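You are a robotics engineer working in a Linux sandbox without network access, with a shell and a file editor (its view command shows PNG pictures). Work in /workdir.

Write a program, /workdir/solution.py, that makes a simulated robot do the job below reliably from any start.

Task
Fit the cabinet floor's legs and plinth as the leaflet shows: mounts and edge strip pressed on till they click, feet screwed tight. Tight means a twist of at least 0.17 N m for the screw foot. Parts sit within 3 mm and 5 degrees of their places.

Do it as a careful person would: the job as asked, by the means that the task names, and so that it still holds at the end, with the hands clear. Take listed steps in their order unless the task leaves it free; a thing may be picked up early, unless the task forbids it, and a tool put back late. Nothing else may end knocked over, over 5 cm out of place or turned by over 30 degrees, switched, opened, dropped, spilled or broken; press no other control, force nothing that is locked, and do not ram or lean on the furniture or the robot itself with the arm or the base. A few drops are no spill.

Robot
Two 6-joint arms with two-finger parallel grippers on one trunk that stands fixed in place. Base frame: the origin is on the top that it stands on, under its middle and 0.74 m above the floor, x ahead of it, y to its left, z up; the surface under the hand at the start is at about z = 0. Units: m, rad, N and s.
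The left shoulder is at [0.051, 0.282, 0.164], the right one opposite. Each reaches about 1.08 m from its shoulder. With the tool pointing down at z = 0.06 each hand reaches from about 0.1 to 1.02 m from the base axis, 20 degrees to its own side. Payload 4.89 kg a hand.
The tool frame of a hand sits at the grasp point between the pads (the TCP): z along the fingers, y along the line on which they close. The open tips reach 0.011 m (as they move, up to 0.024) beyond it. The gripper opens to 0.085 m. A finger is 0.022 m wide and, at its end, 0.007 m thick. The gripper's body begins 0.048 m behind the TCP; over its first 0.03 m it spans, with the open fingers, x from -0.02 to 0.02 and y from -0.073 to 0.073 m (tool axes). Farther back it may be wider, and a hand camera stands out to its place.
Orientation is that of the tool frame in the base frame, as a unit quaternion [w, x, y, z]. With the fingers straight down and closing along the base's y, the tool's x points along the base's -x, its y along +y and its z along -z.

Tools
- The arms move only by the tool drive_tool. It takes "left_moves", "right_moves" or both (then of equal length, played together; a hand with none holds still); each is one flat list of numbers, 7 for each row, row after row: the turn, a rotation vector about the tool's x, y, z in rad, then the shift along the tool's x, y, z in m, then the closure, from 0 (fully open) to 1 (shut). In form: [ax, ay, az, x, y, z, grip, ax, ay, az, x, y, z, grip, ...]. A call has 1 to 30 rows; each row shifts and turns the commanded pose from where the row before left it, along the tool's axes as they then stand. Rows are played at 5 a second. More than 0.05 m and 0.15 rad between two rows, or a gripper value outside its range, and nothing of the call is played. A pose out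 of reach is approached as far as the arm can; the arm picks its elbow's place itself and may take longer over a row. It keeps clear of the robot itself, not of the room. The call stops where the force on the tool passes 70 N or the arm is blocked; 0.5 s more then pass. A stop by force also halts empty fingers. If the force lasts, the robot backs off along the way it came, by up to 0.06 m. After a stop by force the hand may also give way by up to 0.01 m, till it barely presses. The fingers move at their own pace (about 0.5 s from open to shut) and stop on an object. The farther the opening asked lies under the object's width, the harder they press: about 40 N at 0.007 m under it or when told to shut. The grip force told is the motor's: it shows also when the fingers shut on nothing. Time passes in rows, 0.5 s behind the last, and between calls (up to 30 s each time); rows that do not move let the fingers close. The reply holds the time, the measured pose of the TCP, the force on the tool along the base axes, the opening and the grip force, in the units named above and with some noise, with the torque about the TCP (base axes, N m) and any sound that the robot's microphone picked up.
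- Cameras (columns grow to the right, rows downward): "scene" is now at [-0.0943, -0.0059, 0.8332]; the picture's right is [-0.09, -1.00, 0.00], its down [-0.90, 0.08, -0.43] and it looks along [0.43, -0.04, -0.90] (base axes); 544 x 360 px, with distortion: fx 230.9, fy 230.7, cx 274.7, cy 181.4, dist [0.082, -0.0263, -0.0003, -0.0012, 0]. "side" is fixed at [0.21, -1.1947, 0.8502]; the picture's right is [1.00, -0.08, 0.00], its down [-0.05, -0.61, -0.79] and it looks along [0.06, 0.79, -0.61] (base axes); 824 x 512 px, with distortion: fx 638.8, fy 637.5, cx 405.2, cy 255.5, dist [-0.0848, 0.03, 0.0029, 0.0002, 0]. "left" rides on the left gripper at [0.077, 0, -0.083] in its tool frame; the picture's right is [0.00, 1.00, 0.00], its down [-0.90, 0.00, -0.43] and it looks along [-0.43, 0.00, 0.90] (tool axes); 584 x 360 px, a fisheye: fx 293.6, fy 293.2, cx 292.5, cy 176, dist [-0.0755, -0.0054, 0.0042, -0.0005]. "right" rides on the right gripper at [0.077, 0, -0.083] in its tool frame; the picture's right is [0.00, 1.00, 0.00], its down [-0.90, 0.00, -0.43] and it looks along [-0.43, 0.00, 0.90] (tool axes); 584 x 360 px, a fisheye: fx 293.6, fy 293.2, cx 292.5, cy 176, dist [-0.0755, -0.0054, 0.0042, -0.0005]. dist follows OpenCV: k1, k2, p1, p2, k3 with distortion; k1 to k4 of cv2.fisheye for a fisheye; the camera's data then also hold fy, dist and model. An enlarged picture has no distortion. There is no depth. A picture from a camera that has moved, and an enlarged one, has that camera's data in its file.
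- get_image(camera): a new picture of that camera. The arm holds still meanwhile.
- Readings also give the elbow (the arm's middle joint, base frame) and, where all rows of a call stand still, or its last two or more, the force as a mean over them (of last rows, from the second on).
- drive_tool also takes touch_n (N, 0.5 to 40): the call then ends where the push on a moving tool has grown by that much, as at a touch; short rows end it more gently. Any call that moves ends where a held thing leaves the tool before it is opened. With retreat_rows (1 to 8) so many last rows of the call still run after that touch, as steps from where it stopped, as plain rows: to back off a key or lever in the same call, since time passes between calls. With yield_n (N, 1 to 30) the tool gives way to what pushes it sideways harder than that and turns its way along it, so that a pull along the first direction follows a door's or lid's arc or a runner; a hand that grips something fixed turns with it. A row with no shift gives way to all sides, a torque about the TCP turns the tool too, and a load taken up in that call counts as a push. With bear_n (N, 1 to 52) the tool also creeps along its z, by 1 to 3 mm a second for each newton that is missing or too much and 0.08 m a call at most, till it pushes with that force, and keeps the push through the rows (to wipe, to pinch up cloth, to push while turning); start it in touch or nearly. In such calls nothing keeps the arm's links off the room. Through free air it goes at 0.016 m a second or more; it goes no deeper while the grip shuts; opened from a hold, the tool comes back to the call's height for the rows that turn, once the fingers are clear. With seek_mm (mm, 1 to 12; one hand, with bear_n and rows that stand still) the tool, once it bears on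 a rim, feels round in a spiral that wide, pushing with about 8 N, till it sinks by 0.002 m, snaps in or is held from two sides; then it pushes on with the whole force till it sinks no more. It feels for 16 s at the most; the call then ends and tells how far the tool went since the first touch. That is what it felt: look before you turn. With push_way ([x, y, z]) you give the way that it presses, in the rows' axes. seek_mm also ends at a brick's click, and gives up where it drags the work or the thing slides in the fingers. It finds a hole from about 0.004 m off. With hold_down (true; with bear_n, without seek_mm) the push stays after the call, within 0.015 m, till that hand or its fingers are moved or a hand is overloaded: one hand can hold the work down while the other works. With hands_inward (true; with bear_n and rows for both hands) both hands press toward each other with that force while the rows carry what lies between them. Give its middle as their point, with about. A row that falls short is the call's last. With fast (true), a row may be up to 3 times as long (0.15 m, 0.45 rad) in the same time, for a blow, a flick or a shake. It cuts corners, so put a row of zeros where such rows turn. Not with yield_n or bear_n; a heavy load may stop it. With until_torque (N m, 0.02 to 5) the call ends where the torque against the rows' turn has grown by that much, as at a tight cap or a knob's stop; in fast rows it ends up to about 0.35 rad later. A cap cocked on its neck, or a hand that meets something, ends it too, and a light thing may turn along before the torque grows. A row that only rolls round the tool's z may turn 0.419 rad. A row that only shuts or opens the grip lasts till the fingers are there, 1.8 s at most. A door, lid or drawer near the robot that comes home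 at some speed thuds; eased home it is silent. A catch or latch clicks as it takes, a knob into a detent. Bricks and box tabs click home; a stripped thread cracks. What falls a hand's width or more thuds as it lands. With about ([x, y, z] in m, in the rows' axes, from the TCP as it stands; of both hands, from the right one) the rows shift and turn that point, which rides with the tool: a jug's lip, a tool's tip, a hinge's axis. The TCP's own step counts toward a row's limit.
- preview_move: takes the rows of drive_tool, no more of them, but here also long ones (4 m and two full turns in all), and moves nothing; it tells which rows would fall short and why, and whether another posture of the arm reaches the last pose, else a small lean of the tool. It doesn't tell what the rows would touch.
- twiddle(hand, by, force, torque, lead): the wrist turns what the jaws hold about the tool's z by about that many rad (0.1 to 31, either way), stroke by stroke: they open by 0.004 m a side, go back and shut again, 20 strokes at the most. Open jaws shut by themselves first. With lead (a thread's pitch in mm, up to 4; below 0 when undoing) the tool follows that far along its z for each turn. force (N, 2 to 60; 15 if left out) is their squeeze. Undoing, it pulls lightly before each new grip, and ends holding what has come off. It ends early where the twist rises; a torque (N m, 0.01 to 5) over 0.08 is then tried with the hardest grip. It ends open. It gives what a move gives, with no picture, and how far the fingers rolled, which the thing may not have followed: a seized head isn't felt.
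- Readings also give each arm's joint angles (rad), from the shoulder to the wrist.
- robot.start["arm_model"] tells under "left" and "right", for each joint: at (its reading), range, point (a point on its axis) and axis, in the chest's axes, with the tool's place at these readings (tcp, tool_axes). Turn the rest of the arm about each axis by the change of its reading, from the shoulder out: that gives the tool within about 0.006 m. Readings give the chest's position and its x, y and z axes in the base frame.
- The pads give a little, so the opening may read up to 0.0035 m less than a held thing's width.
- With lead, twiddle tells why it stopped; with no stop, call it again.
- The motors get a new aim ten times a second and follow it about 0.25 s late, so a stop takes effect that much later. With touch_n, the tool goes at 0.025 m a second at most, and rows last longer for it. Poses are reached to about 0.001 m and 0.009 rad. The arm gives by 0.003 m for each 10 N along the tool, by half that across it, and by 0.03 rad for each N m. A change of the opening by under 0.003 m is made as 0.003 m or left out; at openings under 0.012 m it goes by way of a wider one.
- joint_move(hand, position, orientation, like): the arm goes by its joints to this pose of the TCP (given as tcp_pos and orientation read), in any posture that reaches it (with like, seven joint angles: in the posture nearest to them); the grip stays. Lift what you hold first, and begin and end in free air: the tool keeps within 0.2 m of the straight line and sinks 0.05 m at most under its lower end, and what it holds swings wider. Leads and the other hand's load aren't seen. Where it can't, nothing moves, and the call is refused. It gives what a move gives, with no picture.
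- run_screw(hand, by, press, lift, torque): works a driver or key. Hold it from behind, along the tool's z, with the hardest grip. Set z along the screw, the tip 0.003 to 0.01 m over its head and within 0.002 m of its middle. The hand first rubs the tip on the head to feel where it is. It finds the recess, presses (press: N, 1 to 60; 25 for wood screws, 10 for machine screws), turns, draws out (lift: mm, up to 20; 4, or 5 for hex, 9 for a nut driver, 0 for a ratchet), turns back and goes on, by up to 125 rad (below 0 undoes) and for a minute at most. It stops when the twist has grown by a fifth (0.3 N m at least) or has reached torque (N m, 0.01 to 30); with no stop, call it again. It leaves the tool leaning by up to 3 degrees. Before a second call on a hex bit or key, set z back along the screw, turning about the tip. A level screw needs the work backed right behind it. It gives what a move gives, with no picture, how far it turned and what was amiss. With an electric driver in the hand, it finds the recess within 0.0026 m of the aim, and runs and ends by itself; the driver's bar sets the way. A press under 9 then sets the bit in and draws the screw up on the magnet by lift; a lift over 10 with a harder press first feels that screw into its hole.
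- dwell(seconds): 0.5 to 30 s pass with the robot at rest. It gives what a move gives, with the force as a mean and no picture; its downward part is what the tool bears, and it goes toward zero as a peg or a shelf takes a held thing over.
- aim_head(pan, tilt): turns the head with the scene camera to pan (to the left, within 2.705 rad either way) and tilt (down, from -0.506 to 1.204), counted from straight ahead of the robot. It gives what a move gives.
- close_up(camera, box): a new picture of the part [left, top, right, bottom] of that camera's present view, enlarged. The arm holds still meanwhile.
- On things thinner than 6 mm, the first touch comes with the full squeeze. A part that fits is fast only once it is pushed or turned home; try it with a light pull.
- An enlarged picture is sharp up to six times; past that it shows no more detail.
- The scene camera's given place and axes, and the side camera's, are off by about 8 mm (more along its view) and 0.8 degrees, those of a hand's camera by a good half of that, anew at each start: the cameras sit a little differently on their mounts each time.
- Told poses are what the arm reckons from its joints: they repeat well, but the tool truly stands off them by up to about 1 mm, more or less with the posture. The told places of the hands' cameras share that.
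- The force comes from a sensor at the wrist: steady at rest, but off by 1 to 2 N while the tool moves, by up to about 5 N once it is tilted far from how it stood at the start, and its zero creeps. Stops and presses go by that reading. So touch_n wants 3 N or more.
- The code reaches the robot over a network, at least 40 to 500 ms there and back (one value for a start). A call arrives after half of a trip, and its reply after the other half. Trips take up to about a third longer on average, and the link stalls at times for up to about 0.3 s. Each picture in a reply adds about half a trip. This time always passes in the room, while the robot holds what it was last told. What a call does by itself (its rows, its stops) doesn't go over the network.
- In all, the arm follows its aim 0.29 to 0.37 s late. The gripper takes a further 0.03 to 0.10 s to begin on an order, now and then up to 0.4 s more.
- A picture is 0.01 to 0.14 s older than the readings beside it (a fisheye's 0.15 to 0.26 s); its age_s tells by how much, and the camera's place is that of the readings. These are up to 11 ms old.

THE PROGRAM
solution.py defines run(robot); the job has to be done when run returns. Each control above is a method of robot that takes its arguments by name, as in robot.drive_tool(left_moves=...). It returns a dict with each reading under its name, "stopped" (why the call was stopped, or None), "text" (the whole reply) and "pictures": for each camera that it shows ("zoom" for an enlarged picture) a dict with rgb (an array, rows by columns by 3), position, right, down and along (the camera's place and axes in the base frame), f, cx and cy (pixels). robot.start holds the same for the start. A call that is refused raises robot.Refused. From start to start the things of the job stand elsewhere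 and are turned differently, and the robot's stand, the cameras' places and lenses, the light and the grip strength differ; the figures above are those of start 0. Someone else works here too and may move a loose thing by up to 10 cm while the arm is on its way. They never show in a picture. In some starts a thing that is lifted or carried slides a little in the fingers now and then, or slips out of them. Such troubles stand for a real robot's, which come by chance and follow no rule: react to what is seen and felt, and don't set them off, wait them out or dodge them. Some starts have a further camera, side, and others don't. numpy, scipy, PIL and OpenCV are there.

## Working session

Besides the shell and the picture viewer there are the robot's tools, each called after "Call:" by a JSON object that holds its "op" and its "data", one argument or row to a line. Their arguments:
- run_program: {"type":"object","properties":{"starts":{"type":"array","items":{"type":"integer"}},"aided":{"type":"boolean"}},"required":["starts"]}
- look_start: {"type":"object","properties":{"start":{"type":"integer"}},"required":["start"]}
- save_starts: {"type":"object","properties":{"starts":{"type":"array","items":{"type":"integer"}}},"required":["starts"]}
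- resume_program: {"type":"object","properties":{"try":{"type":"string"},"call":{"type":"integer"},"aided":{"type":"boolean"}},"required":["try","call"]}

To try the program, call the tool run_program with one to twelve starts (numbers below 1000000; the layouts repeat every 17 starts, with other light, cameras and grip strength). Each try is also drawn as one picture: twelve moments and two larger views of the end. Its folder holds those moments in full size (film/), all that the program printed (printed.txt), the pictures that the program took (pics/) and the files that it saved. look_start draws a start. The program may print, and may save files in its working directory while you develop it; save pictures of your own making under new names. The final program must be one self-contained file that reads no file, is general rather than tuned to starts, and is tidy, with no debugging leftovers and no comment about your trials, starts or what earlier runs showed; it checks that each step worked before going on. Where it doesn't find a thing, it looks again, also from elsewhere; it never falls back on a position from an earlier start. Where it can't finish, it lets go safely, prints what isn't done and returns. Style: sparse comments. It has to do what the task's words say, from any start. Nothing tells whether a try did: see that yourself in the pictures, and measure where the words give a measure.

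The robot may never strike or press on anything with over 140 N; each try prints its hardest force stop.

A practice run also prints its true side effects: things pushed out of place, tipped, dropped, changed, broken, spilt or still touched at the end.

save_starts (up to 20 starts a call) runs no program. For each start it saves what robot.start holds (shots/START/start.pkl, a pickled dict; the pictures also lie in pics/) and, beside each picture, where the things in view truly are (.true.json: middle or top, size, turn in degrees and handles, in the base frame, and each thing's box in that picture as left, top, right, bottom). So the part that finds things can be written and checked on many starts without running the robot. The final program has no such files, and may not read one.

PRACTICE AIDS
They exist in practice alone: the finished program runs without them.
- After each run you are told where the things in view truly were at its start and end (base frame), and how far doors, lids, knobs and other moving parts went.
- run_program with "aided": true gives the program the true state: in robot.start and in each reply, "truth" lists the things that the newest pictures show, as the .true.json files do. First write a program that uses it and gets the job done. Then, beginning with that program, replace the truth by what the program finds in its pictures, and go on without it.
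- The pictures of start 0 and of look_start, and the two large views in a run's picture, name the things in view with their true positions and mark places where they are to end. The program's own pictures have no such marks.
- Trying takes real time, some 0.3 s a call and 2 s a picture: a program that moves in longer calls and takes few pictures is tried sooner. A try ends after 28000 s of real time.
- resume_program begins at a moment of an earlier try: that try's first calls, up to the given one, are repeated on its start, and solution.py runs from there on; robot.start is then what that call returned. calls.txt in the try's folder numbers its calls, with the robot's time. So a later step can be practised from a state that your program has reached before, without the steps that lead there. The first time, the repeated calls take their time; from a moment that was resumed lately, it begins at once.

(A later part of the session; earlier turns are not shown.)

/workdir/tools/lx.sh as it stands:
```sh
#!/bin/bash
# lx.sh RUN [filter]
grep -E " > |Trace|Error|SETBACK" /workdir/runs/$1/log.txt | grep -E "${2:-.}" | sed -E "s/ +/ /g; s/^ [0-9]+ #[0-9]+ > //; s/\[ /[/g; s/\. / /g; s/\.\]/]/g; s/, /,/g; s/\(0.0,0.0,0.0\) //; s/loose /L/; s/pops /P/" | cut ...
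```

```bash
cd /workdir && cat src/l_job.py
```

```text
# ---------------------------------------------------------------- the job

TIGHT, HEAD = 0.23, 0.0516
PLINTH, STRIP_SEAT = np.array([0, -0.0902, 0.0083]), 0.066
SLIDING = np.array([0.003, 0.003, 0.05, 0.005, 0.005, 0.0008])
TIPPING = np.array([0.03, 0.003, 0.005, 0.003, 0.002, 0.0007])


class Slot:
    """A part's place in the panel's frame; entry is how far above it the part first meets its mate."""

    def __init__(self, kind, place, entry, spins):
        self.kind, self.entry, self.part, self.done = kind, entry, None, False
        self.turned, self.pops = 0.0, None
        self.places = [shift(*place) @ spin(2 * math.pi * k / spins) for k in range(spins)]
        self.place = self.places[0]


class Job(Carrier):
    def __init__(self, robot):
        super().__init__(robot)
        self.board, self.strip = Slot(BOARD, PLINTH, 0.0265, 2), Slot(STRIP, PLINTH + STRIP_SEAT * Z, 0.0125, 2)
        self.feet = [Slot(FOOT, (x, y, 0.034), 0.016, 24) for x, y in SEATS]
        self.steps = [[Slot(MOUNT, (x, y, 0), 0.011, 2) for x, y in SEATS],
                      [Slot(CLIP, (x, y, 0.0045), 0.0455, 1) for x, y in SEATS[:2]],
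                      self.feet, [self.board], [self.strip]]
        self.slots = [slot for step in self.steps for slot in step]
        self.upright = False

    @property
    def up(self):
        return self.panel.T[:3, 2]

    def assembly(self):
        return [self.panel] + [slot.part for slot in self.slots if slot.part]

    def loose(self, *kinds):
        return [t for t in self.things if t.kind in kinds and t not in self.assembly()]

    def arrange(self):
        for slot in self.slots:
            if slot.part:
                slot.part.T = self.panel.T @ slot.place

    def follow_panel(self, views):
        body, before = [t for t in self.assembly() if t.kind in (PANEL, MOUNT, FOOT)], self.panel.T
        for reach in 0.005, 0.015:
            score = support(fit(body, views, self.blockers(body), SLIDING, reach))
            if score < 0.6:
                self.panel.T = before
            self.arrange()
            if score >= 0.6:
                return True
        return False

    def track(self, views):
        """Follows the panel, which slides a little whenever it is worked on, and looks for it if it has gone."""
        if not self.follow_panel(views):
            self.views = []
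            for _ in range(2):
                self.look(self.panel.T[:3, 3] + 0.04 * Z, 0.38, unlike=self.views, but=self.assembly())
            others = [t for t in self.things if t not in self.assembly()]
            for seen in [] if self.follow_panel(self.views) else find(PANEL, self.views, self.top, others, 1)[:1]:
                self.panel.T = min(seen.T, seen.T @ spin(math.pi), key=lambda T: apart(T, self.panel.T)[1])
                self.arrange()
                self.follow_panel(self.views)
            raise Setback("the panel was not where it had been")

    def track_plinth(self, hands):
        """Measures how the board stands in its clips, which can tip on the mounts; the strip's place follows it."""
        slots, trials, views = [slot for slot in (self.board, self.strip) if slot.part], [], []
        for _ in range(2):
            views += filter(None, [self.look(slots[-1].part.centre(), 0.28, hands, views, self.assembly())])
        self.track(views)
        blockers, foot = self.blockers([slot.part for slot in slots]), self.panel.T @ shift(*PLINTH)
        for lean in -0.03, 0.02, 0.07, 0.12, 0.17:
            T = foot @ pose(rot(X * lean))
            body = [Thing(BOARD, T), Thing(STRIP, T @ shift(z=STRIP_SEAT))][:len(slots)]
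            trials.append((support(fit(body, views, blockers, TIPPING, 0.004, self.panel.T[:3, :3])), body[0].T))
        score, T = max(trials, key=lambda trial: trial[0])
        if score < 0.5:
            raise Setback("the plinth is not in its clips")
        self.board.place = inv(self.panel.T) @ T
        self.strip.places = [self.board.place @ shift(z=STRIP_SEAT) @ spin(turn) for turn in (0, math.pi)]
        self.strip.place = self.strip.places[0]
        self.arrange()
        return score

    # ------------------------------------------------------------ joining

    def line_up(self, hand, slot, target):
        """Brings the held part to just above its place, correcting by eye."""
        slot.place = min(slot.places, key=lambda place: apart(self.panel.T @ place, target)[1])
        goal = lambda height: self.panel.T @ shift(z=height) @ slot.place @ inv(hand.hold)
        self.go(hand, goal(slot.entry + 0.06), [goal(0)])
        self.track([hand.picture()])
        hand.exit = hand.T
        hand.feel(goal(slot.entry + 0.025), 6, 0.005)
        watchers = self.watch(hand)
        for _ in range(4):
            views = [h.picture() for h in watchers]
            self.follow_panel(views)
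            self.check_hold(hand, views)
            T = goal(slot.entry + 0.007)
            if np.isnan(hand.solve(goal(0))[0, 0]) or not self.fits(hand, T, []):
                raise Setback(f"the {slot.kind.name} has shifted too far in the fingers")
            dist, angle = apart(hand.T, T)
            hand.move(T, 0.01)
            if dist < 0.0015 and angle < 0.03:
                break
        hand.zero()

    def height(self, hand, slot):
        """How far the held part is above its place."""
        return (inv(self.panel.T @ slot.place) @ hand.T @ hand.hold)[2, 3]

    def lower(self, hand, slot, height, force=5):
        hand.feel(moved(hand.T, self.up * (height - self.height(hand, slot))), force, 0.003)
        return self.height(hand, slot)

    def sink(self, hand, slot, height, **options):
        """Presses lightly until the held part is down at a height or sinks no more."""
        before = self.height(hand, slot)
        for _ in range(6):
            hand.press(10, -self.up, **options)
            now = self.height(hand, slot)
            if now < height or now > before - 0.002:
                return now
            before = now
        return before

    def click_in(self, hand, slot):
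        self.lower(hand, slot, slot.entry - 0.004)
        snaps = self.state["snaps"]
        if self.sink(hand, slot, 0.005) > slot.entry - 0.004:
            hand.press(20, -self.up, seek_mm=4)
        for force in 32, 42, 52:
            if self.state["snaps"] == snaps and -0.004 < self.height(hand, slot) < slot.entry - 0.003:
                hand.press(force, -self.up, 8)
        hand.relax()
        return self.state["snaps"] > snaps

    def cap(self, hand, slot):
        """Once the strip has been pressed hard it is never lifted again, for the board might come with it."""
        self.lower(hand, slot, slot.entry - 0.004)
        if self.sink(hand, slot, 0.0038, yield_n=2) > 0.0038:
            hand.press(12, -self.up, seek_mm=4)
            if self.sink(hand, slot, 0.0038, yield_n=2) > 0.0038:
                return False
        self.bear_on_strip(hand, [32])
        hand.hold = inv(hand.T) @ moved(hand.T @ hand.hold, -self.up * self.height(hand, slot))
        return True

    def slide_on(self, hand, slot):
        if self.lower(hand, slot, -0.001) > 0.002 and self.sink(hand, slot, 0.002) > slot.entry - 0.004:
            hand.press(12, -self.up, seek_mm=3)
        if 0.002 < self.height(hand, slot) < slot.entry - 0.004:
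            self.sink(hand, slot, 0.002)
        hand.relax()
        return self.height(hand, slot) < 0.003

    def drop_in(self, hand, slot):
        """A foot is let go just above its thread, which would jerk the mount loose if the foot were held."""
        return self.lower(hand, slot, 0.0138, 4) < 0.0148

    def seat(self, hand, slot, target):
        engage = {MOUNT: self.click_in, CLIP: self.slide_on, FOOT: self.drop_in, BOARD: self.slide_on, STRIP: self.cap}
        for _ in range(3):
            self.line_up(hand, slot, target)
            if engage[slot.kind](hand, slot):
                break
            hand.relax()
            hand.leave()
            if slot.kind is STRIP:
                self.track_plinth([hand.other])
        else:
            raise Setback(f"a {slot.kind.name} did not go in")
        slot.part, slot.done, hand.load = hand.load, slot.kind is not FOOT, None
        if slot.kind is FOOT:
            slot.place, slot.turned = shift(z=0.012) @ slot.place, 0.0
        if slot.kind is STRIP and self.unsnapped() <= 0:
            self.straighten(hand)
        else:
            hand.relax()
        self.withdraw(hand)

    def withdraw(self, hand):
        self.arrange()
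        self.let_go(hand)
        self.track([hand.picture()])

    # ------------------------------------------------------------ the plinth

    def bear_on_strip(self, hand, forces):
        """Pushes the strip toward the bases of the mounts; a push straight down would lever them out."""
        snaps, aim = self.state["snaps"], (0, SEATS[0][1] - 0.017, 0)
        way = unit(apply(self.panel.T, aim) - apply(self.panel.T @ self.strip.place, (0, 0, 0.015)))
        for force in forces:
            if self.state["snaps"] == snaps:
                hand.press(force, way, 8, yield_n=2)
        if self.state["snaps"] > snaps:
            self.strip.pops = self.state["pops"]
        hand.press(2, -self.up, 8, yield_n=2)

    def press_strip(self):
        """Presses the strip home with the fingertips."""
        self.track_plinth(self.hands)
        strip = self.strip.part
        tips = Grasps(STRIP, 0.004, [((x, 0, 0.019), a, 0, 0, 12 * abs(x)) for x in (0, 0.03, -0.03) for a in (0, 90)])
        costs = [self.holds(hand, strip, tips, [strip.T], tips.cost, LIFT, 0)[0] for hand in self.hands]
        if not np.isfinite(costs).any():
            raise NoWay("there is no room to press on the strip")
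        n, k = np.unravel_index(np.argmin(costs), np.shape(costs))
        hand, T = self.hands[n], strip.T @ tips.T[k]
        hand.opening = 0
        self.go(hand, moved(T, 0.04 * Z), [T])
        hand.exit = hand.T
        hand.move(moved(T, 0.012 * Z))
        if hand.feel(moved(T, -0.01 * Z), 4, 0.003):
            self.bear_on_strip(hand, [12, 32, 42])
        hand.leave()

    def straighten(self, hand):
        """Draws the gripped plinth outward until the clips' rings bear on the mounts, and eases its weight onto
        them there; let go in any other way, it tips the clips."""
        hand.exit = hand.T @ shift(z=-STAND_OFF)
        end = spin(math.pi * ((self.panel.T[:3, 0] @ (hand.T @ hand.hold)[:3, 0]) < 0))
        grasp = shift(z=STRIP_SEAT) @ end @ inv(hand.hold)
        goal = lambda out, lean: self.panel.T @ shift(*PLINTH + (0, -out, 0.0025)) @ pose(rot(X * -lean)) @ grasp
        hand.move(goal(0, 0), 0.001, 3)
        hand.zero()
        hand.move(goal(0.003, 0.05), 0.001)
        hand.move(goal(0.003, 0.025), 0.001, 3)
        down = hand.T[:3, :3].T @ -self.up
        for _ in range(15):
            if hand.push() @ down < -2.6:
                break
            hand.rows([(0, 0, 0, *0.0004 * down)] + [np.zeros(6)] * 3)

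    def true_up(self):
        """Checks that the plinth stands upright, and grips it again if it does not."""
        self.track_plinth(self.hands)
        off, lean = apart(self.board.place @ shift(z=0.039), shift(*PLINTH + 0.039 * Z))
        self.upright, strip = off < 0.003 and lean < 0.04, self.strip.part
        if not self.upright:
            move = self.moves(strip, [strip.T], LIFT, True)[0]
            if not move:
                raise NoWay("there is no room to grip the plinth")
            hand, T = move.hand, strip.T @ move.grasp @ shift(z=0.004)
            hand.opening = move.opening
            self.go(hand, T @ shift(z=-STAND_OFF), [T])
            self.close_on(hand, strip, T, move.width)
            self.straighten(hand)
            self.withdraw(hand)

    # ------------------------------------------------------------ the feet

    def free_arc(self, hand, foot, T):
        """Postures along the longest free tightening stroke about a tool pose."""
        rolls = np.linspace(hand.high[5], hand.low[5], 60)[::hand.sign]
        levels = [np.fmax(*hand.solve([moved(T, Z * -depth) @ spin(a) for a in (0, 1)])) for depth in (0, 0.015)]
        postures = np.repeat(np.array(levels)[:, None], 60, 1)
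        postures[..., 5] = rolls
        free = (hand.clearance(postures, self.solids(hand, [foot]), hand_balls(0.064)).reshape(2, -1) > 0.004).all(0)
        edges = np.flatnonzero(np.diff(np.r_[0, free, 0])).reshape(-1, 2)
        first, last = max(edges, key=lambda e: e[1] - e[0], default=(0, 0))
        return postures[0, first:last]

    def take_head(self, foot, turning):
        """Grips a foot that stands in its mount from straight above; returns the hand and its free stroke."""
        grasp = self.grasps[FOOT][0].T[0]
        arcs = [(self.free_arc(hand, foot, foot.T @ grasp), hand) for hand in self.hands]
        arc, hand = max(arcs, key=lambda a: len(a[0]) - 2 * np.abs(a[0][:1] - a[1].q)[:, :3].sum())
        if len(arc) < (8 if turning else 2):
            raise NoWay("there is no room to grip a foot")
        postures = arc[1:-1:6] if turning else arc[len(arc) // 2:][:1]
        grasp = inv(foot.T) @ hand.tool(postures[0])
        hand.opening = 0.066
        self.go(hand, foot.T @ grasp @ shift(z=-0.055), [hand.tool(q) for q in postures])
        self.track([hand.picture()])
        self.close_on(hand, foot, foot.T @ grasp, HEAD)
        return hand, arc

    def screw(self, slot):
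        hand, arc = self.take_head(slot.part, True)
        while not self.stroke(hand, slot, hand.sign * (hand.q[5] - arc[-1, 5])):
            if slot.turned > 24:
                raise Setback("a foot turns without getting tight")
            hand.grip(0.064)
            hand.roll(hand.sign * (hand.q[5] - arc[0, 5]), rest=1)
            hand.grip(HEAD - SQUEEZE)
        slot.place, slot.done = shift(z=0.034 - slot.place[2, 3]) @ slot.place, True
        hand.press(2, -self.up, yield_n=2)
        self.withdraw(hand)

    def stroke(self, hand, slot, angle):
        """Turns the gripped foot by up to an angle, slowly near the end of its thread; tells whether it is tight."""
        angle = min(angle, max(24.1 - slot.turned, 0.5))
        fast = float(np.clip(17.0 - slot.turned, 0, max(angle, 0)))
        for part, step, force in (fast, 0.25, 4), (angle - fast, 0.08, 10):
            if part > 0.05:
                before = hand.q[5]
                stopped = hand.roll(part, step, bear_n=force, yield_n=2, until_torque=0.16)
                slot.turned += hand.sign * (before - hand.q[5])
                if stopped and self.tighten(hand):
                    return True
        hand.relax()
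        return False

    def tighten(self, hand):
        twists = []
        for _ in range(7):
            hand.roll(0.04, 0.02, 2, bear_n=10)
            twists.append(hand.twist())
            if len(twists) > 2 and np.mean(twists[-3:]) > TIGHT:
                return True
        return False

    def unsnapped(self):
        fitted = sum(slot.done for slot in self.slots if slot.kind in (MOUNT, STRIP))
        return fitted - self.state["snaps"] + self.state["pops"]

    def relatch(self, slot):
        """A mount that has popped takes again only after it has been drawn out a little, here by its foot."""
        hand, _ = self.take_head(slot.part, False)
        hand.move(moved(hand.T, 0.0035 * self.up), 0.001, 3)
        for force in 8, 24, 30:
            if self.unsnapped() > 0:
                hand.press(force, -self.up, 8, yield_n=1)
        hand.press(2, -self.up, 8, yield_n=1)
        slot.pops = self.state["pops"]
        self.withdraw(hand)

    def secure(self, near):
        """Goes over the push fits, the nearest first, until as many have snapped home as there should be."""
        for slot in sorted(self.feet + [self.strip], key=lambda slot: apart(slot.place, near.place)[0]):
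            if slot.done and self.unsnapped() > 0 and slot.pops != self.state["pops"]:
                self.press_strip() if slot is self.strip else self.relatch(slot)

    # ------------------------------------------------------------ the order of work

    def carry(self, move, slot):
        if self.take(move):
            if move.final:
                self.seat(move.hand, slot, move.target)
            else:
                self.set_down(move.hand, move.target)

    def next_move(self, slot):
        """The move that brings a part nearer to a slot, or else one that gets another part out of the way."""
        things, rise = self.loose(slot.kind), slot.entry + 0.06
        targets = [self.panel.T @ place for place in slot.places]
        others = self.loose(MOUNT, CLIP, FOOT, STRIP)
        space = np.vstack([slot.kind.balls(moved(targets[0], Z * up))[:, :3] for up in (0, 0.02, 0.04)])
        for thing in others:
            if gaps(thing.solids(), space).min() < 0.005 or self.panel.solids()[0].distance(thing.centre() * (1, 1, 0.3)) < 0:
                return self.plan([thing], targets, rise) if thing in things else self.detour(thing, [], rise)
        move = self.plan(things, targets, rise)
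        places = np.array([t.centre() for t in things] + [targets[0][:3, 3]])
        for thing in sorted(others, key=lambda t: gaps(t.solids(), places, most=0.3).min())[:0 if move else 6]:
            self.things.remove(thing)
            helps = thing not in things and self.plan(things, targets, rise)
            self.things.append(thing)
            move = helps and self.detour(thing, [], rise)
            if move:
                break
        return move

    def advance(self, slot):
        """Makes one move toward filling a slot."""
        if not slot.part:
            if not self.loose(slot.kind):
                self.search(slot.kind, self.last_seen.get(slot.kind, self.panel.centre()))
            if not self.loose(slot.kind):
                raise Setback(f"a {slot.kind.name} was not found")
            move = self.next_move(slot)
            if not move:
                for thing in self.loose(slot.kind):
                    self.review(thing, [])
                raise NoWay(f"no way was found to move a {slot.kind.name}")
            self.carry(move, slot)
        if slot.part and not slot.done:
            self.screw(slot)

    def persist(self, action, finished=None, tries=3):
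        """Repeats an action, recovering from setbacks, until it has led to its end or else has run through once."""
        for _ in range(tries):
            if finished and finished():
                break
            try:
                self.recover()
                action()
                if not finished:
                    break
            except Setback as setback:
                print(f"Setback: {setback}")

    def fill(self, slot):
        self.persist(lambda: self.advance(slot), lambda: slot.done, 10)
        return slot.done

    def check(self, slot):
        """Makes good what the last step may have disturbed."""
        for _ in range(3 if self.strip.done else 1):
            self.persist(lambda: self.secure(slot), lambda: self.unsnapped() <= 0)
            if self.strip.done:
                self.upright = False
                self.persist(self.true_up, lambda: self.upright, 7)
            elif self.board.done:
                self.persist(lambda: self.track_plinth(self.hands))
            if self.unsnapped() <= 0:
                break

    def work(self):
        self.survey()
        for step in self.steps:
            away = lambda slot: min(np.linalg.norm((self.panel.T @ slot.place)[:3, 3] - h.shoulder) for h in self.hands)
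            for slot in sorted(step, key=away, reverse=True):
                if not self.fill(slot):
                    return
                self.check(slot)

    def finish(self):
        for hand in self.hands:
            self.persist(lambda: self.park(hand))

    def faults(self):
        faults = [f"a {slot.kind.name} is not fitted" for slot in self.slots if not slot.done]
        faults += ["a mount or the strip has not clicked home"] * (self.unsnapped() > 0)
        return faults + ["the plinth does not stand true"] * (self.strip.done and not self.upright)


def run(robot):
    job = Job(robot)
    for part in job.work, job.finish:
        try:
            part()
        except (Setback, robot.Refused) as setback:
            print(f"Stopped: {setback}")
    print("Not done: " + "; ".join(job.faults()) if job.faults() else "All parts are fitted.")
```

```bash
cd /workdir && tools/lx.sh 032_start8 | head -170
```

```text
{'gentle': 1,'opt': {'bear_n': 8},'ways': 'out stiff high tips yaw palm'}
click 14 h (1.2) F [-1.1 -0.6 13.6] T [0.03 0.01 0.02] L0 P0
click 17 h (1.2) F [-1.2 -0.2 16 ] T [0.02 0 0.02] L0 P0
click 20 h (0.3) F [1.4 -0.1 18.1] T [0.08 -0.1 -0.07] L-1 P0
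click 14 h (1.5) F [-0.8 1.8 14.2] T [0.03 0.09 0.01] L0 P0
click 17 h (1.5) F [-1.8 1.6 17.1] T [0.06 0.08 -0.02] L0 P0
click 20 h (1.3) F [-0.5 -0.3 18.5] T [-0.06 0.03 0.02] L0 P0
click 23 h (0.1) F [-1 -0.4 21.7] T [0.02 0.05 0 ] L-1 P0
click 14 h (1.7) F [-0.8 -1.3 14.7] T [-0.08 0.16 0.02] L0 P0
click 17 h (1.6) F [-0.7 -1 14.9] T [-0.13 0.21 0.02] L0 P0
click 20 h (0.3) F [0.8 -2.1 19.7] T [-0.13 0.15 0.02] L-1 P0
GRIP F [-1 -0.1 2.7] T [-0.02 -0.02 -0.01] L0 P0
bear (0.1,0.1,0.0) F [-1.8 -1.1 5.9] T [0.02 0 -0.01] L0 P0
roll 0.1 (0.1,0.1,-0.1) F [-2.4 -0.9 8.5] T [-0.05 0.01 0.02] L0 P0
roll 0.6 (0.1,0.1,-0.4) F [-1.8 -0.4 6 ] T [-0.02 -0.04 0.02] L0 P0
roll 1.4 (0.1,0.1,-0.9) F [-1.1 -0.6 5.6] T [0.03 0.02 0.01] L0 P0
roll 2.9 (0.6,-0.2,-1.7) F [-1 -0.6 8.1] T [-0.24 -0.1 0.02] L1 P1
stroke (0.0,-0.5,-3.8) F [0 0.3 0 ] T [0.09 -0.06 -0.03] L1 P1
regrip (-0.4,-0.3,-2.5) F [-1 -0.1 3 ] T [-0.03 -0.01 0 ] L0 P1
stroke (-0.5,-0.1,-6.2) F [0 0.2 0.6] T [-0.03 0.03 0.06] L0 P1
regrip (-0.6,-0.2,-6.0) F [0 0.7 0.2] T [-0.03 -0.01 -0.01] L0 P1
stroke (-0.3,-0.5,-9.9) F [0.4 0.9 0.1] T [-0.11 0.04 -0.04] L1 P2
regrip (-0.9,-0.2,-9.9) F [0.5 0.4 -0.3] T [-0.07 0.09 -0.01] L0 P2
DONE [(41,-1.0)] F [0.3 -0.2 -0.3] T [0.04 0.04 -0.01] L0 P2
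GRIP F [0 -0.3 0.3] T [0.02 -0.01 -0.01] L0 P2
bear (0.1,0.0,-0.1) F [-1.8 1.1 7.8] T [0.07 0.04 0 ] L0 P2
roll 0.1 (0.1,-0.1,-0.2) F [-2.2 0.9 7.9] T [0.05 0 0.03] L0 P2
roll 0.6 (0.2,-0.1,-0.4) F [-2.8 1.7 7.3] T [-0.05 -0.24 0.02] L0 P2
roll 1.4 (-0.1,-0.1,-1.0) F [0.6 0.8 7 ] T [0.01 -0.03 0.03] L1 P3
roll 2.9 (0.3,0.0,-1.9) F [-0.4 0.4 7.1] T [0.03 -0.1 0.02] L1 P3
stroke (-0.3,0.1,-3.9) F [0.8 0.1 2.8] T [0 -0.11 -0.01] L1 P3
regrip (-0.5,0.7,-4.6) F [-0.3 0.6 0.6] T [-0.05 -0.08 0.03] L0 P3
stroke (-0.8,0.4,-8.2) F [-0.5 0.5 0.5] T [-0.06 -0.07 0.01] L0 P3
regrip (-0.7,1.1,-7.7) F [-0.4 0 0.1] T [0 -0.01 0 ] L0 P3
stroke (-0.7,0.7,-11.8) F [0.6 -0.3 0.4] T [0.01 0.06 0 ] L1 P4
regrip (-0.8,0.8,-11.3) F [-0.2 0.1 0.2] T [0.03 -0.03 0 ] L0 P4
DONE [(41,-1.0)] F [0 -0.3 -0.6] T [0.04 0 -0.01] L0 P4
GRIP F [0.1 -0.4 0.6] T [0.02 -0.03 -0.01] L1 P5
bear (0.3,0.0,0.0) F [-0.8 1.5 6.9] T [0.04 0.06 -0.01] L1 P5
roll 0.1 (0.2,-0.1,-0.1) F [0.5 0.9 9.2] T [0.14 0.12 0.01] L1 P5
roll 0.6 (0.2,-0.2,-0.4) F [-0.4 1.5 9.3] T [0.08 0.11 0.03] L1 P5
roll 1.4 (0.3,-0.1,-1.3) F [-0.4 -1.5 6.7] T [0 0.01 0.02] L1 P5
roll 2.9 (0.2,-0.4,-2.1) F [-0.3 1 6.9] T [-0.11 0.15 0.03] L1 P5
stroke (0.4,0.1,-3.9) F [0.4 -0.4 2.8] T [-0.03 0.03 0 ] L1 P5
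regrip (0.2,0.4,-4.2) F [0.2 0 0.3] T [0 0.02 0.01] L0 P5
stroke (0.1,0.3,-8.0) F [0.5 0.1 0.8] T [-0.01 0.06 0.03] L0 P5
regrip (0.0,0.2,-7.8) F [0.3 -0.2 0.1] T [0.03 0.02 0 ] L0 P5
stroke (-0.1,0.2,-11.7) F [0.2 -0.6 0.3] T [-0.01 0.05 0.02] L0 P5
regrip (0.0,0.7,-11.3) F [-0.6 0.2 2.3] T [0.03 -0.01 0 ] L0 P5
DONE [(41,-1.0)] F [0 -0.2 -0.4] T [0.04 0 0 ] L0 P5
tip (0.0,0.2,0.0) F [0.4 -0.1 0.3] T [0.19 0.01 0.01] L0 P5
tip (0.7,1.2,1.3) F [1.6 2.6 3.7] T [0.31 -0.1 0.02] L1 P6
PROVOKED [(42,-1.0)] F [0.6 0.2 -0.3] T [-0.04 0.08 -0.02] L1 P6
lifted (0.0,-0.3,11.9) F [-0.4 0.3 -1.1] T [-0.03 -0.04 0 ] L1 P6
press 6 (-0.1,-0.2,0.0) F [-0.6 0.4 0.6] T [0.06 -0.07 0.02] L1 P6
press 12 (-0.2,-0.1,-0.5) F [-0.4 -0.2 11.2] T [-0.02 -0.13 0 ] L1 P6
press 18 (0.6,-0.4,-0.8) F [-0.7 -0.7 16.6] T [-0.13 0.01 0.02] L1 P6
press 24 (-0.6,-0.7,-3.1) F [0.6 -0.2 21.9] T [-0.02 0.01 -0.14] L1 P6
press 30 (-0.6,-0.9,-11.0) F [0.3 -0.1 21.7] T [-0.02 -0.08 -0.18] L1 P6
TRIED out [(41,1.0)] F [-0.6 0 -1.1] T [0 -0.07 0 ] L1 P6
lifted (-0.2,0.0,2.7) F [0.1 0 -1.1] T [-0.01 -0.05 -0.01] L1 P6
press 6 (0.4,-0.1,1.0) F [-1.8 1 7.4] T [0.01 0.09 -0.03] L1 P6
press 12 (0.7,-0.5,0.9) F [-2.1 1.6 12 ] T [0.02 0.11 -0.03] L1 P6
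press 18 (0.9,-0.1,0.6) F [-1.3 -0.4 17 ] T [-0.07 0.11 -0.02] L1 P6
press 24 (1.7,-0.4,-1.0) F [0.1 0.1 22.1] T [-0.06 0.08 -0.14] L1 P6
press 30 (0.7,-0.8,-9.6) F [-2.6 -0.6 22.2] T [0 0.02 -0.14] L1 P6
TRIED stiff [(41,1.0)] F [0.3 -0.1 -0.3] T [0.01 0.03 0 ] L1 P6
lifted (-0.1,0.2,5.9) F [0.2 0.2 -0.7] T [-0.04 0.04 0 ] L1 P6
press 6 (-0.4,0.0,-0.2) F [0.4 0.3 5.2] T [0.11 0.01 0.02] L1 P6
press 12 (-0.4,0.0,-0.4) F [-0.5 -0.5 12.3] T [-0.02 0.06 0 ] L1 P6
press 18 (-0.2,-0.1,-0.6) F [-0.6 0.1 17 ] T [0 0.1 0.01] L1 P6
press 24 (-0.9,-0.8,-2.3) F [-2 -0.1 22.5] T [-0.02 0.08 -0.11] L1 P6
press 30 (-0.9,-0.9,-9.5) F [0.1 0.1 22.3] T [0.01 -0.01 -0.15] L1 P6
TRIED high [(41,1.0)] F [0.3 0.2 0.2] T [-0.04 0.03 0.01] L1 P6
lifted (0.1,-0.1,3.2) F [0.4 0 -0.9] T [-0.02 0.04 -0.01] L1 P6
press 4 (0.1,-0.2,1.3) F [-0.6 -0.2 4.9] T [0.07 0.05 -0.02] L1 P6
tips 10 (-0.1,-0.2,-0.2) F [0.4 1 9.6] T [-0.01 -0.01 0.01] L1 P6
tips 22 (-0.1,0.4,-1.5) F [0.1 -0.1 21.5] T [-0.05 -0.08 0.01] L1 P6
tips 32 (-0.2,0.4,-1.6) F [0.8 1.1 33.3] T [0.03 -0.03 0 ] L1 P6
TRIED tips [(41,1.0)] F [0.2 0.3 -0.4] T [-0.03 0.03 -0.01] L1 P6
lifted (-0.4,0.2,3.0) F [-0.1 0.1 -0.9] T [-0.02 0.1 -0.02] L1 P6
press 6 (-0.9,-0.7,1.0) F [1 0.3 6.5] T [-0.04 -0.09 0 ] L1 P6
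press 12 (-0.8,-0.4,0.9) F [-0.8 -0.3 11.9] T [0.01 0.08 -0.03] L1 P6
press 18 (-0.8,-0.3,0.6) F [0.2 0.2 19 ] T [-0.06 0.05 -0.01] L1 P6
press 24 (-1.4,-0.6,-1.6) F [1.1 0.1 22.3] T [0.01 0.05 -0.14] L1 P6
press 30 (-1.1,-0.5,-10.8) F [1.5 0.5 20.1] T [0.04 0.09 -0.12] L1 P6
TRIED yaw [(41,1.0)] F [0.7 0.1 -0.3] T [-0.01 0.09 0 ] L1 P6
lifted (0.3,-0.1,3.3) F [-0.1 -0.1 -0.9] T [-0.01 -0.02 -0.01] L1 P6
press 6 (0.0,0.2,0.0) F [0.7 -1.8 4.4] T [-0.09 -0.02 0 ] L1 P6
press 12 (0.0,0.1,-0.1) F [-0.3 -0.8 12.1] T [-0.03 0.04 -0.01] L1 P6
press 18 (-0.3,0.0,-0.2) F [0.6 -0.3 16.8] T [-0.05 0 0 ] L1 P6
press 24 (-0.2,-0.3,-1.1) F [-0.2 0.5 24.5] T [0.05 0.03 -0.03] L0 P6
TRIED palm [(41,1.0)] F [0.1 0.1 -0.8] T [-0.03 0.02 -0.01] L0 P6
```

```bash
cd /workdir && tools/lx.sh 032_start3 | cut -c1-100 | head -150
```

```text
{'gentle': 0,'opt': {'bear_n': 12},'ways': 'tips palm yaw out high stiff'}
 232 #111 take SETBACK the left arm was held up (stopped in row 6 (left hand): the held thing left t
GRIP F [-0.7 0 3.1] T [0.03 0.06 0 ] L0 P0
bear (0.1,0.0,-0.1) F [-4 -1.1 14.6] T [0.03 0.14 -0.01] L0 P0
roll 0.1 (0.1,0.1,-0.2) F [-3.6 -1 11.4] T [0.07 0.03 0.03] L0 P0
roll 0.6 (0.1,-0.1,-0.4) F [-3.6 0.3 12.2] T [-0.17 0.15 0.03] L0 P0
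roll 1.4 (0.1,-0.1,-1.0) F [-3.1 0.3 11.3] T [-0.16 0.12 0.04] L0 P0
roll 2.9 (0.5,-0.2,-2.1) F [-3.7 0.6 11 ] T [-0.19 0.07 0.02] L1 P1
stroke (0.1,-0.1,-4.2) F [-0.6 -0.4 0.6] T [0.08 -0.12 -0.02] L1 P1
regrip (-0.5,0.0,-3.2) F [-1 0.2 2.8] T [-0.04 0.01 -0.01] L0 P1
stroke (-0.4,0.0,-6.9) F [1.5 0 -0.2] T [-0.06 0.09 0.02] L0 P1
regrip (-0.8,-0.6,-6.7) F [-3.9 1.3 0.8] T [0.01 -0.08 -0.01] L0 P1
stroke (-0.7,-0.7,-10.6) F [-0.5 0.3 0.3] T [-0.05 -0.14 0.02] L0 P1
regrip (-1.4,-0.5,-9.9) F [-0.5 -0.1 0.3] T [0 -0.05 -0.01] L0 P1
DONE [(41,-1.0)] F [0.3 0 -0.5] T [0 0.05 -0.01] L0 P1
GRIP F [-0.3 0.1 2.8] T [0.02 0.08 0.01] L0 P1
bear (0.1,0.1,0.0) F [-2.8 -1.3 12.8] T [-0.01 0.08 0.01] L0 P1
roll 0.1 (0.0,-0.1,-0.1) F [-1.5 1.6 12.3] T [-0.09 0.14 0.05] L0 P1
roll 0.6 (0.1,0.0,-0.4) F [-1.8 0.3 12.3] T [0.04 0.11 0.02] L0 P1
roll 1.4 (0.1,0.1,-0.9) F [-1.7 0.3 11.7] T [0.22 0 0.04] L0 P1
roll 2.9 (0.1,0.0,-1.9) F [-1.1 1.2 9.7] T [0.22 -0.01 0.05] L0 P1
stroke (-0.4,-0.1,-3.8) F [2.5 -1 0 ] T [-0.07 -0.2 0.04] L1 P2
regrip (-0.3,-0.1,-3.5) F [0.3 0.2 0.4] T [-0.01 0.03 0.01] L0 P2
stroke (-0.2,0.1,-7.2) F [-0.4 -0.2 2.7] T [0.02 0.05 0.03] L0 P2
regrip (0.1,0.2,-7.3) F [0.1 -0.1 -0.3] T [0.03 0.01 0.01] L0 P2
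stroke (-0.2,0.0,-11.2) F [0.6 0.6 2.7] T [0.02 0 0.04] L0 P2
regrip (-0.5,0.2,-11.7) F [-0.1 -0.2 0.1] T [0.05 -0.04 0 ] L0 P2
DONE [(41,0.0)] F [0.3 -0.1 -0.3] T [0.05 0.02 0.01] L0 P2
GRIP F [-0.2 0.2 -0.1] T [0.01 -0.01 -0.02] L0 P2
bear (0.1,0.1,-0.1) F [-3.4 -0.4 10.9] T [-0.02 0.09 -0.03] L0 P2
roll 0.1 (0.7,0.2,-0.4) F [-2.5 0.6 12.7] T [-0.15 0.02 0.03] L1 P3
roll 0.6 (0.6,0.0,-0.6) F [-2.3 0.1 10.1] T [-0.17 -0.02 0.01] L1 P3
roll 1.4 (0.0,-0.2,-1.2) F [-2.4 -1.4 12.4] T [-0.03 0.04 0.03] L1 P3
roll 2.9 (-0.4,0.3,-2.2) F [-3 0.7 10.7] T [-0.27 0.2 0.01] L1 P3
stroke (0.0,0.5,-4.0) F [-0.4 0.5 2.8] T [-0.06 0.01 0.02] L1 P3
regrip (-0.2,0.0,-4.5) F [0 0.2 0.1] T [-0.02 0.02 -0.01] L0 P3
stroke (-0.3,0.2,-8.6) F [1.2 2.2 -0.3] T [0.1 -0.16 0.03] L0 P3
regrip (-1.0,0.1,-8.4) F [-0.1 0.2 0.1] T [0.04 0.02 -0.01] L0 P3
stroke (-0.9,-0.1,-12.2) F [0.1 -0.1 0.4] T [0.02 0.01 0 ] L0 P3
regrip (-1.1,-0.4,-12.2) F [0.5 -0.4 0.3] T [0.1 0.1 0 ] L0 P3
DONE [(41,-1.0)] F [0.6 -0.4 -1.1] T [0.1 0.09 -0.01] L0 P3
tip (0.0,0.1,0.0) F [0.6 -0.9 0.1] T [0.35 0.19 0.02] L0 P3
tip (-0.5,1.5,1.2) F [-1.4 2.3 3.1] T [0.24 0.17 0.05] L1 P4
PROVOKED [(42,-1.0)] F [0.5 0.1 -1 ] T [-0.03 0.07 0.01] L1 P4
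lifted (-0.1,-0.1,3.2) F [-0.4 -0.4 -0.9] T [0.04 -0.05 0.01] L1 P4
press 4 (0.3,-0.2,-0.2) F [-0.4 -0.2 4.7] T [-0.06 0.09 0.02] L1 P4
tips 10 (0.4,-0.2,0.0) F [-1.3 0.9 10.4] T [-0.11 -0.02 -0.02] L1 P4
tips 22 (-0.3,-0.2,-1.3) F [-1.4 -0.3 22 ] T [-0.15 -0.06 -0.02] L1 P4
tips 32 (-0.3,-0.1,-1.3) F [0.2 0.4 31 ] T [-0.04 -0.16 -0.01] L1 P4
TRIED tips [(41,0.0)] F [-0.5 1.1 -1.2] T [-0.14 -0.07 -0.03] L1 P4
lifted (0.0,0.1,2.8) F [0.7 -0.1 -1.3] T [0.06 0.12 0.01] L1 P4
press 6 (-0.3,0.0,1.3) F [1.5 0.7 6.5] T [0.05 -0.03 0.01] L1 P4
press 12 (-0.2,0.1,1.3) F [0.4 0.3 12 ] T [-0.05 0 0.01] L1 P4
press 18 (-0.2,0.5,1.3) F [-0.5 0.1 16.8] T [-0.02 0.09 0 ] L1 P4
press 24 (-0.3,0.2,0.3) F [-1 1.2 23.9] T [0.02 0.1 0 ] L0 P4
TRIED palm [(41,0.0)] F [-0.3 0.2 -0.5] T [-0.02 -0.04 -0.01] L0 P4
tip (-0.2,0.3,0.1) F [-0.7 1.1 0.5] T [0.14 0.02 0.01] L1 P5
PROVOKED [(42,0.0)] F [0.3 0.2 -0.6] T [0 0 0] L1 P5
lifted (0.2,-0.1,1.2) F [-0.9 1.3 -4.7] T [-0.06 0.04 -0.19] L1 P5
press 6 (0.2,0.1,-0.3) F [0 0.4 6 ] T [-0.05 -0.03 0 ] L1 P5
press 12 (0.3,0.2,-0.4) F [-1.1 -0.3 13.6] T [-0.08 0 -0.01] L1 P5
press 18 (0.3,0.2,-0.5) F [0.8 1.1 17.8] T [-0.06 -0.1 0 ] L1 P5
press 24 (0.2,-0.5,-1.8) F [-0.3 -0.1 22.5] T [-0.04 -0.05 0.01] L1 P5
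press 30 (0.2,-0.3,-5.9) F [-0.9 -1 25.8] T [-0.08 -0.01 0 ] L1 P5
TRIED yaw [(41,1.0)] F [0.1 0.6 -0.6] T [-0.09 0 -0.02] L1 P5
lifted (0.1,0.0,12.9) F [-0.7 0 -1.2] T [-0.03 -0.11 -0.04] L1 P5
press 6 (0.1,0.2,1.1) F [-0.9 -0.1 5 ] T [-0.09 0.02 0 ] L1 P5
press 12 (0.2,0.2,1.0) F [-1.3 0.5 12.1] T [-0.07 0.06 -0.01] L1 P5
press 18 (0.0,0.4,0.9) F [-1.1 -0.3 18.9] T [-0.14 0.02 -0.02] L1 P5
press 24 (-0.2,0.1,-0.5) F [-1.7 0.9 23.4] T [-0.11 0.03 -0.01] L1 P5
press 30 (-0.1,0.0,-4.5) F [0.6 -0.3 25.4] T [-0.07 -0.03 -0.01] L1 P5
TRIED out [(41,0.0)] F [-0.2 0.1 -1.2] T [-0.04 -0.05 -0.02] L1 P5
lifted (0.3,-0.6,7.4) F [0.5 0 -1.9] T [0 0.07 -0.02] L1 P5
press 6 (0.5,-0.3,1.2) F [-0.1 -1 7 ] T [-0.04 0.2 0.01] L1 P5
press 12 (0.2,-0.4,1.1) F [1.4 -0.7 10.7] T [0.05 0.1 0 ] L1 P5
press 18 (0.7,0.0,1.0) F [1.1 -0.6 15.5] T [0.03 0.04 -0.01] L1 P5
press 24 (0.4,-0.7,-0.5) F [0.1 0.8 22.6] T [0.02 0.13 -0.01] L1 P5
press 30 (0.5,-0.4,-3.9) F [1.3 -1.1 24.5] T [0.05 0.08 -0.01] L1 P5
TRIED high [(41,0.0)] F [0.9 -0.5 -1.5] T [0.05 0.12 -0.02] L1 P5
lifted (0.1,0.1,3.6) F [0.1 0.3 -2 ] T [-0.03 -0.03 -0.01] L1 P5
press 6 (0.0,0.5,1.1) F [0.4 -0.6 4.4] T [-0.11 -0.06 0 ] L1 P5
press 12 (0.5,0.8,0.9) F [-1.3 -0.8 11.8] T [-0.15 0.09 -0.02] L1 P5
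press 18 (1.1,1.2,0.7) F [-0.3 -0.6 18.6] T [-0.12 0.11 -0.01] L1 P5
press 24 (0.2,0.7,-0.6) F [-2.9 -2.2 24.2] T [-0.14 0.06 0 ] L1 P5
press 30 (1.1,1.0,-4.9) F [-2.6 -2.3 25.2] T [-0.11 0.06 -0.01] L1 P5
TRIED stiff [(41,0.0)] F [0 0.2 -0.4] T [-0.03 0.02 -0.01] L1 P5
```

```bash
cd /workdir && tools/lx.sh 032_start5 | cut -c1-100 | head -150
```

```text
{'gentle': 1,'opt': {'bear_n': 4,'yield_n': 2},'ways': 'palm yaw tips stiff out high'}
click 14 h (1.3) F [-1.2 -1.6 12.8] T [0.08 0.01 -0.06] L0 P0
click 17 h (1.2) F [-0.4 1.4 16.4] T [0.09 0.01 -0.06] L0 P0
click 20 h (0.3) F [-3.4 -1.8 15.8] T [0.14 -0.1 -0.08] L-1 P0
click 14 h (1.8) F [-1.8 -1 15 ] T [-0.01 0.05 -0.01] L0 P0
click 17 h (1.8) F [0.7 -0.1 14.2] T [-0.02 0.01 0.03] L0 P0
click 20 h (1.7) F [-0.4 0.3 19.9] T [-0.01 0.04 0.02] L0 P0
click 23 h (0.6) F [-0.9 0 20.2] T [-0.01 0.15 0.04] L-1 P0
click 14 h (0.6) F [-1.3 -0.4 14.8] T [0 0.08 0 ] L0 P0
click 17 h (0.4) F [-0.1 0.6 16.6] T [-0.02 -0.07 0 ] L0 P0
click 20 h (-0.4) F [0.2 0.9 18.6] T [-0.04 0.06 -0.01] L-1 P0
GRIP F [0 1.3 2.3] T [-0.09 -0.01 -0.02] L1 P1
bear F [0 1.2 2.4] T [-0.08 0.02 -0.03] L1 P1
roll 0.1 (0.0,0.4,0.0) F [-0.3 -1.1 1.8] T [-0.1 -0.12 0.03] L1 P1
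roll 0.6 (-0.2,0.3,-0.4) F [-0.5 0.8 2.5] T [-0.07 0.01 0.03] L1 P1
roll 1.4 (-0.3,0.3,-0.7) F [-1.9 0.6 3.2] T [-0.08 0.08 0.03] L1 P1
roll 2.9 (-0.8,0.9,-1.5) F [-0.6 0.7 2.4] T [0.02 -0.1 0.02] L1 P1
stroke (0.1,0.6,-3.5) F [-0.4 -0.5 2.4] T [0 -0.08 0.03] L1 P1
regrip (-0.5,1.2,-3.7) F [0.1 0.4 0.6] T [-0.03 0.02 0 ] L0 P1
stroke (-0.4,1.1,-7.9) F [0.5 0.8 0.7] T [-0.07 0.03 -0.01] L0 P1
regrip (-0.3,1.2,-7.3) F [-0.1 -0.2 0 ] T [-0.02 0.01 0.02] L0 P1
stroke (0.0,1.2,-11.2) F [0 0.5 2.3] T [-0.02 0.04 0.06] L0 P1
regrip (-0.5,1.1,-11.9) F [-0.3 -0.3 0.4] T [0.03 -0.03 0 ] L0 P1
DONE [(41,-1.0)] F [-0.2 -0.4 -0.2] T [0.05 -0.05 0.01] L0 P1
GRIP F [0.1 0.1 0.2] T [0.03 0.02 -0.02] L0 P1
bear (0.0,0.1,0.0) F [-0.5 -1.1 4.2] T [0.01 0.07 -0.02] L0 P1
roll 0.1 (0.1,0.1,-0.1) F [-0.3 -0.6 4.4] T [-0.1 0.12 0.04] L0 P1
roll 0.6 (0.1,0.0,-0.4) F [0.1 -0.8 3.1] T [-0.01 0.08 0.03] L0 P1
roll 1.4 (0.0,-0.2,-0.9) F [0 -0.6 2.9] T [-0.03 0 0.02] L0 P1
roll 2.9 (-0.7,0.1,-1.9) F [0.5 -0.2 3 ] T [0.01 0.05 0.01] L1 P2
stroke (-0.1,0.0,-3.8) F [0.4 0 2.7] T [0.04 0.1 0.02] L1 P2
regrip (0.0,-0.1,-5.0) F [0.2 0 0.6] T [0 -0.03 0 ] L0 P2
stroke (-0.1,-0.2,-8.7) F [0.2 -0.1 1.6] T [0 0.02 -0.01] L0 P2
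regrip (-0.5,-0.1,-8.3) F [0.8 0.4 -0.4] T [-0.04 0.11 0 ] L0 P2
stroke (-0.6,-0.1,-12.0) F [0.6 0.6 0.6] T [-0.05 0.06 -0.03] L0 P2
regrip (-0.4,-0.1,-11.2) F [0 0.3 0.9] T [-0.01 0 0.01] L0 P2
DONE [(41,-1.0)] F [-0.4 -0.4 -0.1] T [0.05 -0.07 0.02] L0 P2
GRIP F [-0.3 -0.5 0.2] T [0.11 -0.01 0.02] L0 P2
bear (0.0,0.1,0.0) F [-0.8 -0.6 2.8] T [0.03 0.01 0 ] L0 P2
roll 0.1 (0.0,0.2,-0.1) F [-0.2 -0.2 2.7] T [0.02 0.08 0.04] L0 P2
roll 0.6 (0.1,0.4,-0.3) F [-0.6 -0.2 2.7] T [0.09 -0.06 0.03] L0 P2
roll 1.4 (0.4,0.4,-0.9) F [0.1 1.2 3 ] T [-0.09 0 0.03] L1 P3
roll 2.9 (1.1,0.1,-1.8) F [1.8 0.9 2.2] T [-0.04 -0.16 0.05] L1 P3
stroke (0.5,-0.3,-3.7) F [-1.8 -0.5 0.8] T [0.02 0.07 0.04] L1 P3
regrip (0.6,0.1,-3.6) F [0 0.2 0.5] T [-0.03 0.03 0 ] L0 P3
stroke (0.4,0.1,-7.2) F [-0.1 0.1 0.7] T [-0.04 -0.01 0 ] L0 P3
regrip (0.4,-0.1,-7.2) F [-0.5 -0.4 0.1] T [0.06 -0.06 -0.01] L0 P3
stroke (0.4,-0.1,-11.0) F [0 0 0.4] T [0.01 -0.01 0.02] L0 P3
regrip (0.5,-0.3,-11.2) F [0 0.6 0.6] T [-0.1 0.03 0 ] L0 P3
DONE [(41,-1.0)] F [-0.3 0.3 -0.5] T [-0.05 -0.03 -0.01] L0 P3
PROVOKED [(42,-1.0)] F [0.6 -0.2 -0.6] T [0.04 0.1 -0.01] L1 P4
lifted (-0.2,0.0,2.5) F [-0.1 0.5 -0.6] T [-0.09 -0.04 -0.01] L1 P4
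press 6 (0.1,0.0,0.3) F [-1.4 1.5 5.4] T [-0.07 0.01 0 ] L1 P4
press 12 (-0.1,0.0,0.2) F [0.1 1 10.8] T [-0.1 0.08 0 ] L1 P4
press 18 (0.2,0.0,0.0) F [-0.8 -0.6 19.6] T [-0.2 0.09 -0.01] L1 P4
press 24 (0.1,-0.1,-1.0) F [-0.2 1.1 24.6] T [-0.08 0.04 -0.02] L0 P4
TRIED palm [(41,-1.0)] F [-0.3 -0.2 -0.4] T [0.03 -0.02 -0.04] L0 P4
tip (-0.4,0.2,0.1) F [-1 0.1 1.2] T [0.13 0.2 0.02] L1 P5
PROVOKED [(42,-1.0)] F [0.4 -0.1 0 ] T [0 0.06 -0.02] L1 P5
lifted (-0.2,-0.1,1.0) F [-0.6 -0.4 -4.6] T [0.1 -0.04 -0.22] L1 P5
press 6 (-0.1,0.4,-0.4) F [0.9 1.2 4.8] T [0.21 -0.08 -0.03] L1 P5
press 12 (-0.4,0.2,-0.5) F [-0.5 -0.2 9.1] T [0.1 -0.01 -0.03] L1 P5
press 18 (-0.4,0.5,-0.7) F [0.2 0 17.2] T [0.05 -0.04 -0.03] L1 P5
press 24 (-0.9,0.4,-2.2) F [-0.1 0.6 23.4] T [0.05 0.14 -0.03] L1 P5
press 30 (-0.7,0.6,-6.9) F [-0.7 0.7 25.3] T [0.09 0.02 -0.03] L1 P5
TRIED yaw [(41,1.0)] F [-0.2 0.1 -0.8] T [0.01 -0.03 -0.05] L1 P5
lifted (0.1,0.3,2.8) F [0.7 -0.4 -1.1] T [0.06 0.05 -0.04] L1 P5
press 4 (0.3,0.2,1.1) F [-0.2 0.7 3.6] T [0.04 0.11 -0.04] L1 P5
tips 10 (-0.3,0.4,-0.3) F [-0.3 -1 10.6] T [-0.05 -0.06 -0.01] L1 P5
tips 22 (0.0,0.7,-1.7) F [-0.9 -1.2 21.4] T [0.12 0.02 -0.03] L1 P5
tips 32 (0.0,0.6,-1.7) F [-0.2 -0.1 31.1] T [0.08 0.07 -0.02] L1 P5
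TRIED tips [(41,0.0)] F [-0.4 -0.4 -0.3] T [0.1 -0.06 -0.04] L1 P5
lifted (-0.3,-0.2,1.1) F [0.7 -0.4 -1.7] T [0.07 -0.08 -0.03] L1 P5
press 6 (0.0,0.1,0.2) F [-0.2 -1.1 6.1] T [-0.05 0.02 -0.01] L1 P5
press 12 (0.1,0.3,0.1) F [0.9 -0.5 10.1] T [-0.22 -0.14 -0.01] L1 P5
press 18 (0.2,0.2,0.0) F [-0.1 -1.2 16.1] T [-0.06 -0.02 -0.01] L1 P5
press 24 (0.2,0.2,-1.6) F [-1.3 -3.5 22.7] T [-0.03 0.05 0.02] L1 P5
press 30 (0.4,0.7,-6.2) F [-1.2 -2.4 25.1] T [-0.03 0.01 0.03] L1 P5
TRIED stiff [(41,0.0)] F [0.3 0.1 -0.8] T [-0.02 0.04 -0.01] L1 P5
lifted (-0.5,-0.4,11.9) F [-0.5 -0.2 -0.7] T [0.02 -0.06 -0.02] L1 P5
press 6 (-0.2,0.3,-0.1) F [-1.3 -0.5 5.1] T [-0.07 -0.03 0 ] L1 P5
press 12 (-0.2,0.3,-0.2) F [-0.6 0.2 11.1] T [-0.07 -0.02 0.01] L1 P5
press 18 (-0.1,0.3,-0.4) F [-0.7 -0.6 17.2] T [-0.06 0.05 0 ] L1 P5
press 24 (-0.6,0.7,-2.1) F [1.1 -0.7 23.8] T [-0.05 0.08 0.03] L1 P5
press 30 (-0.4,0.8,-6.0) F [0.4 -1.7 25.9] T [0.03 0.01 0.02] L1 P5
TRIED out [(41,0.0)] F [0.2 -0.4 0.8] T [0.06 0.02 -0.03] L1 P5
lifted (0.0,-0.1,6.8) F [-0.5 -0.6 -1.1] T [0.09 -0.08 -0.04] L1 P5
press 6 (0.4,0.4,0.1) F [0.4 -1.3 5.6] T [0.02 0.02 -0.03] L1 P5
press 12 (0.1,0.5,0.1) F [0.5 -1 10.4] T [-0.03 -0.08 -0.03] L1 P5
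press 18 (0.4,0.7,-0.1) F [-0.1 0.2 16.6] T [-0.01 0.02 -0.02] L1 P5
press 24 (0.7,0.3,-1.4) F [0.3 1.9 22 ] T [0.01 -0.03 0 ] L1 P5
press 30 (0.4,0.3,-5.5) F [-0.1 1.3 25.2] T [0.04 0 0.01] L1 P5
TRIED high [(41,0.0)] F [-0.2 0.1 0.1] T [0 -0.04 -0.03] L1 P5
```

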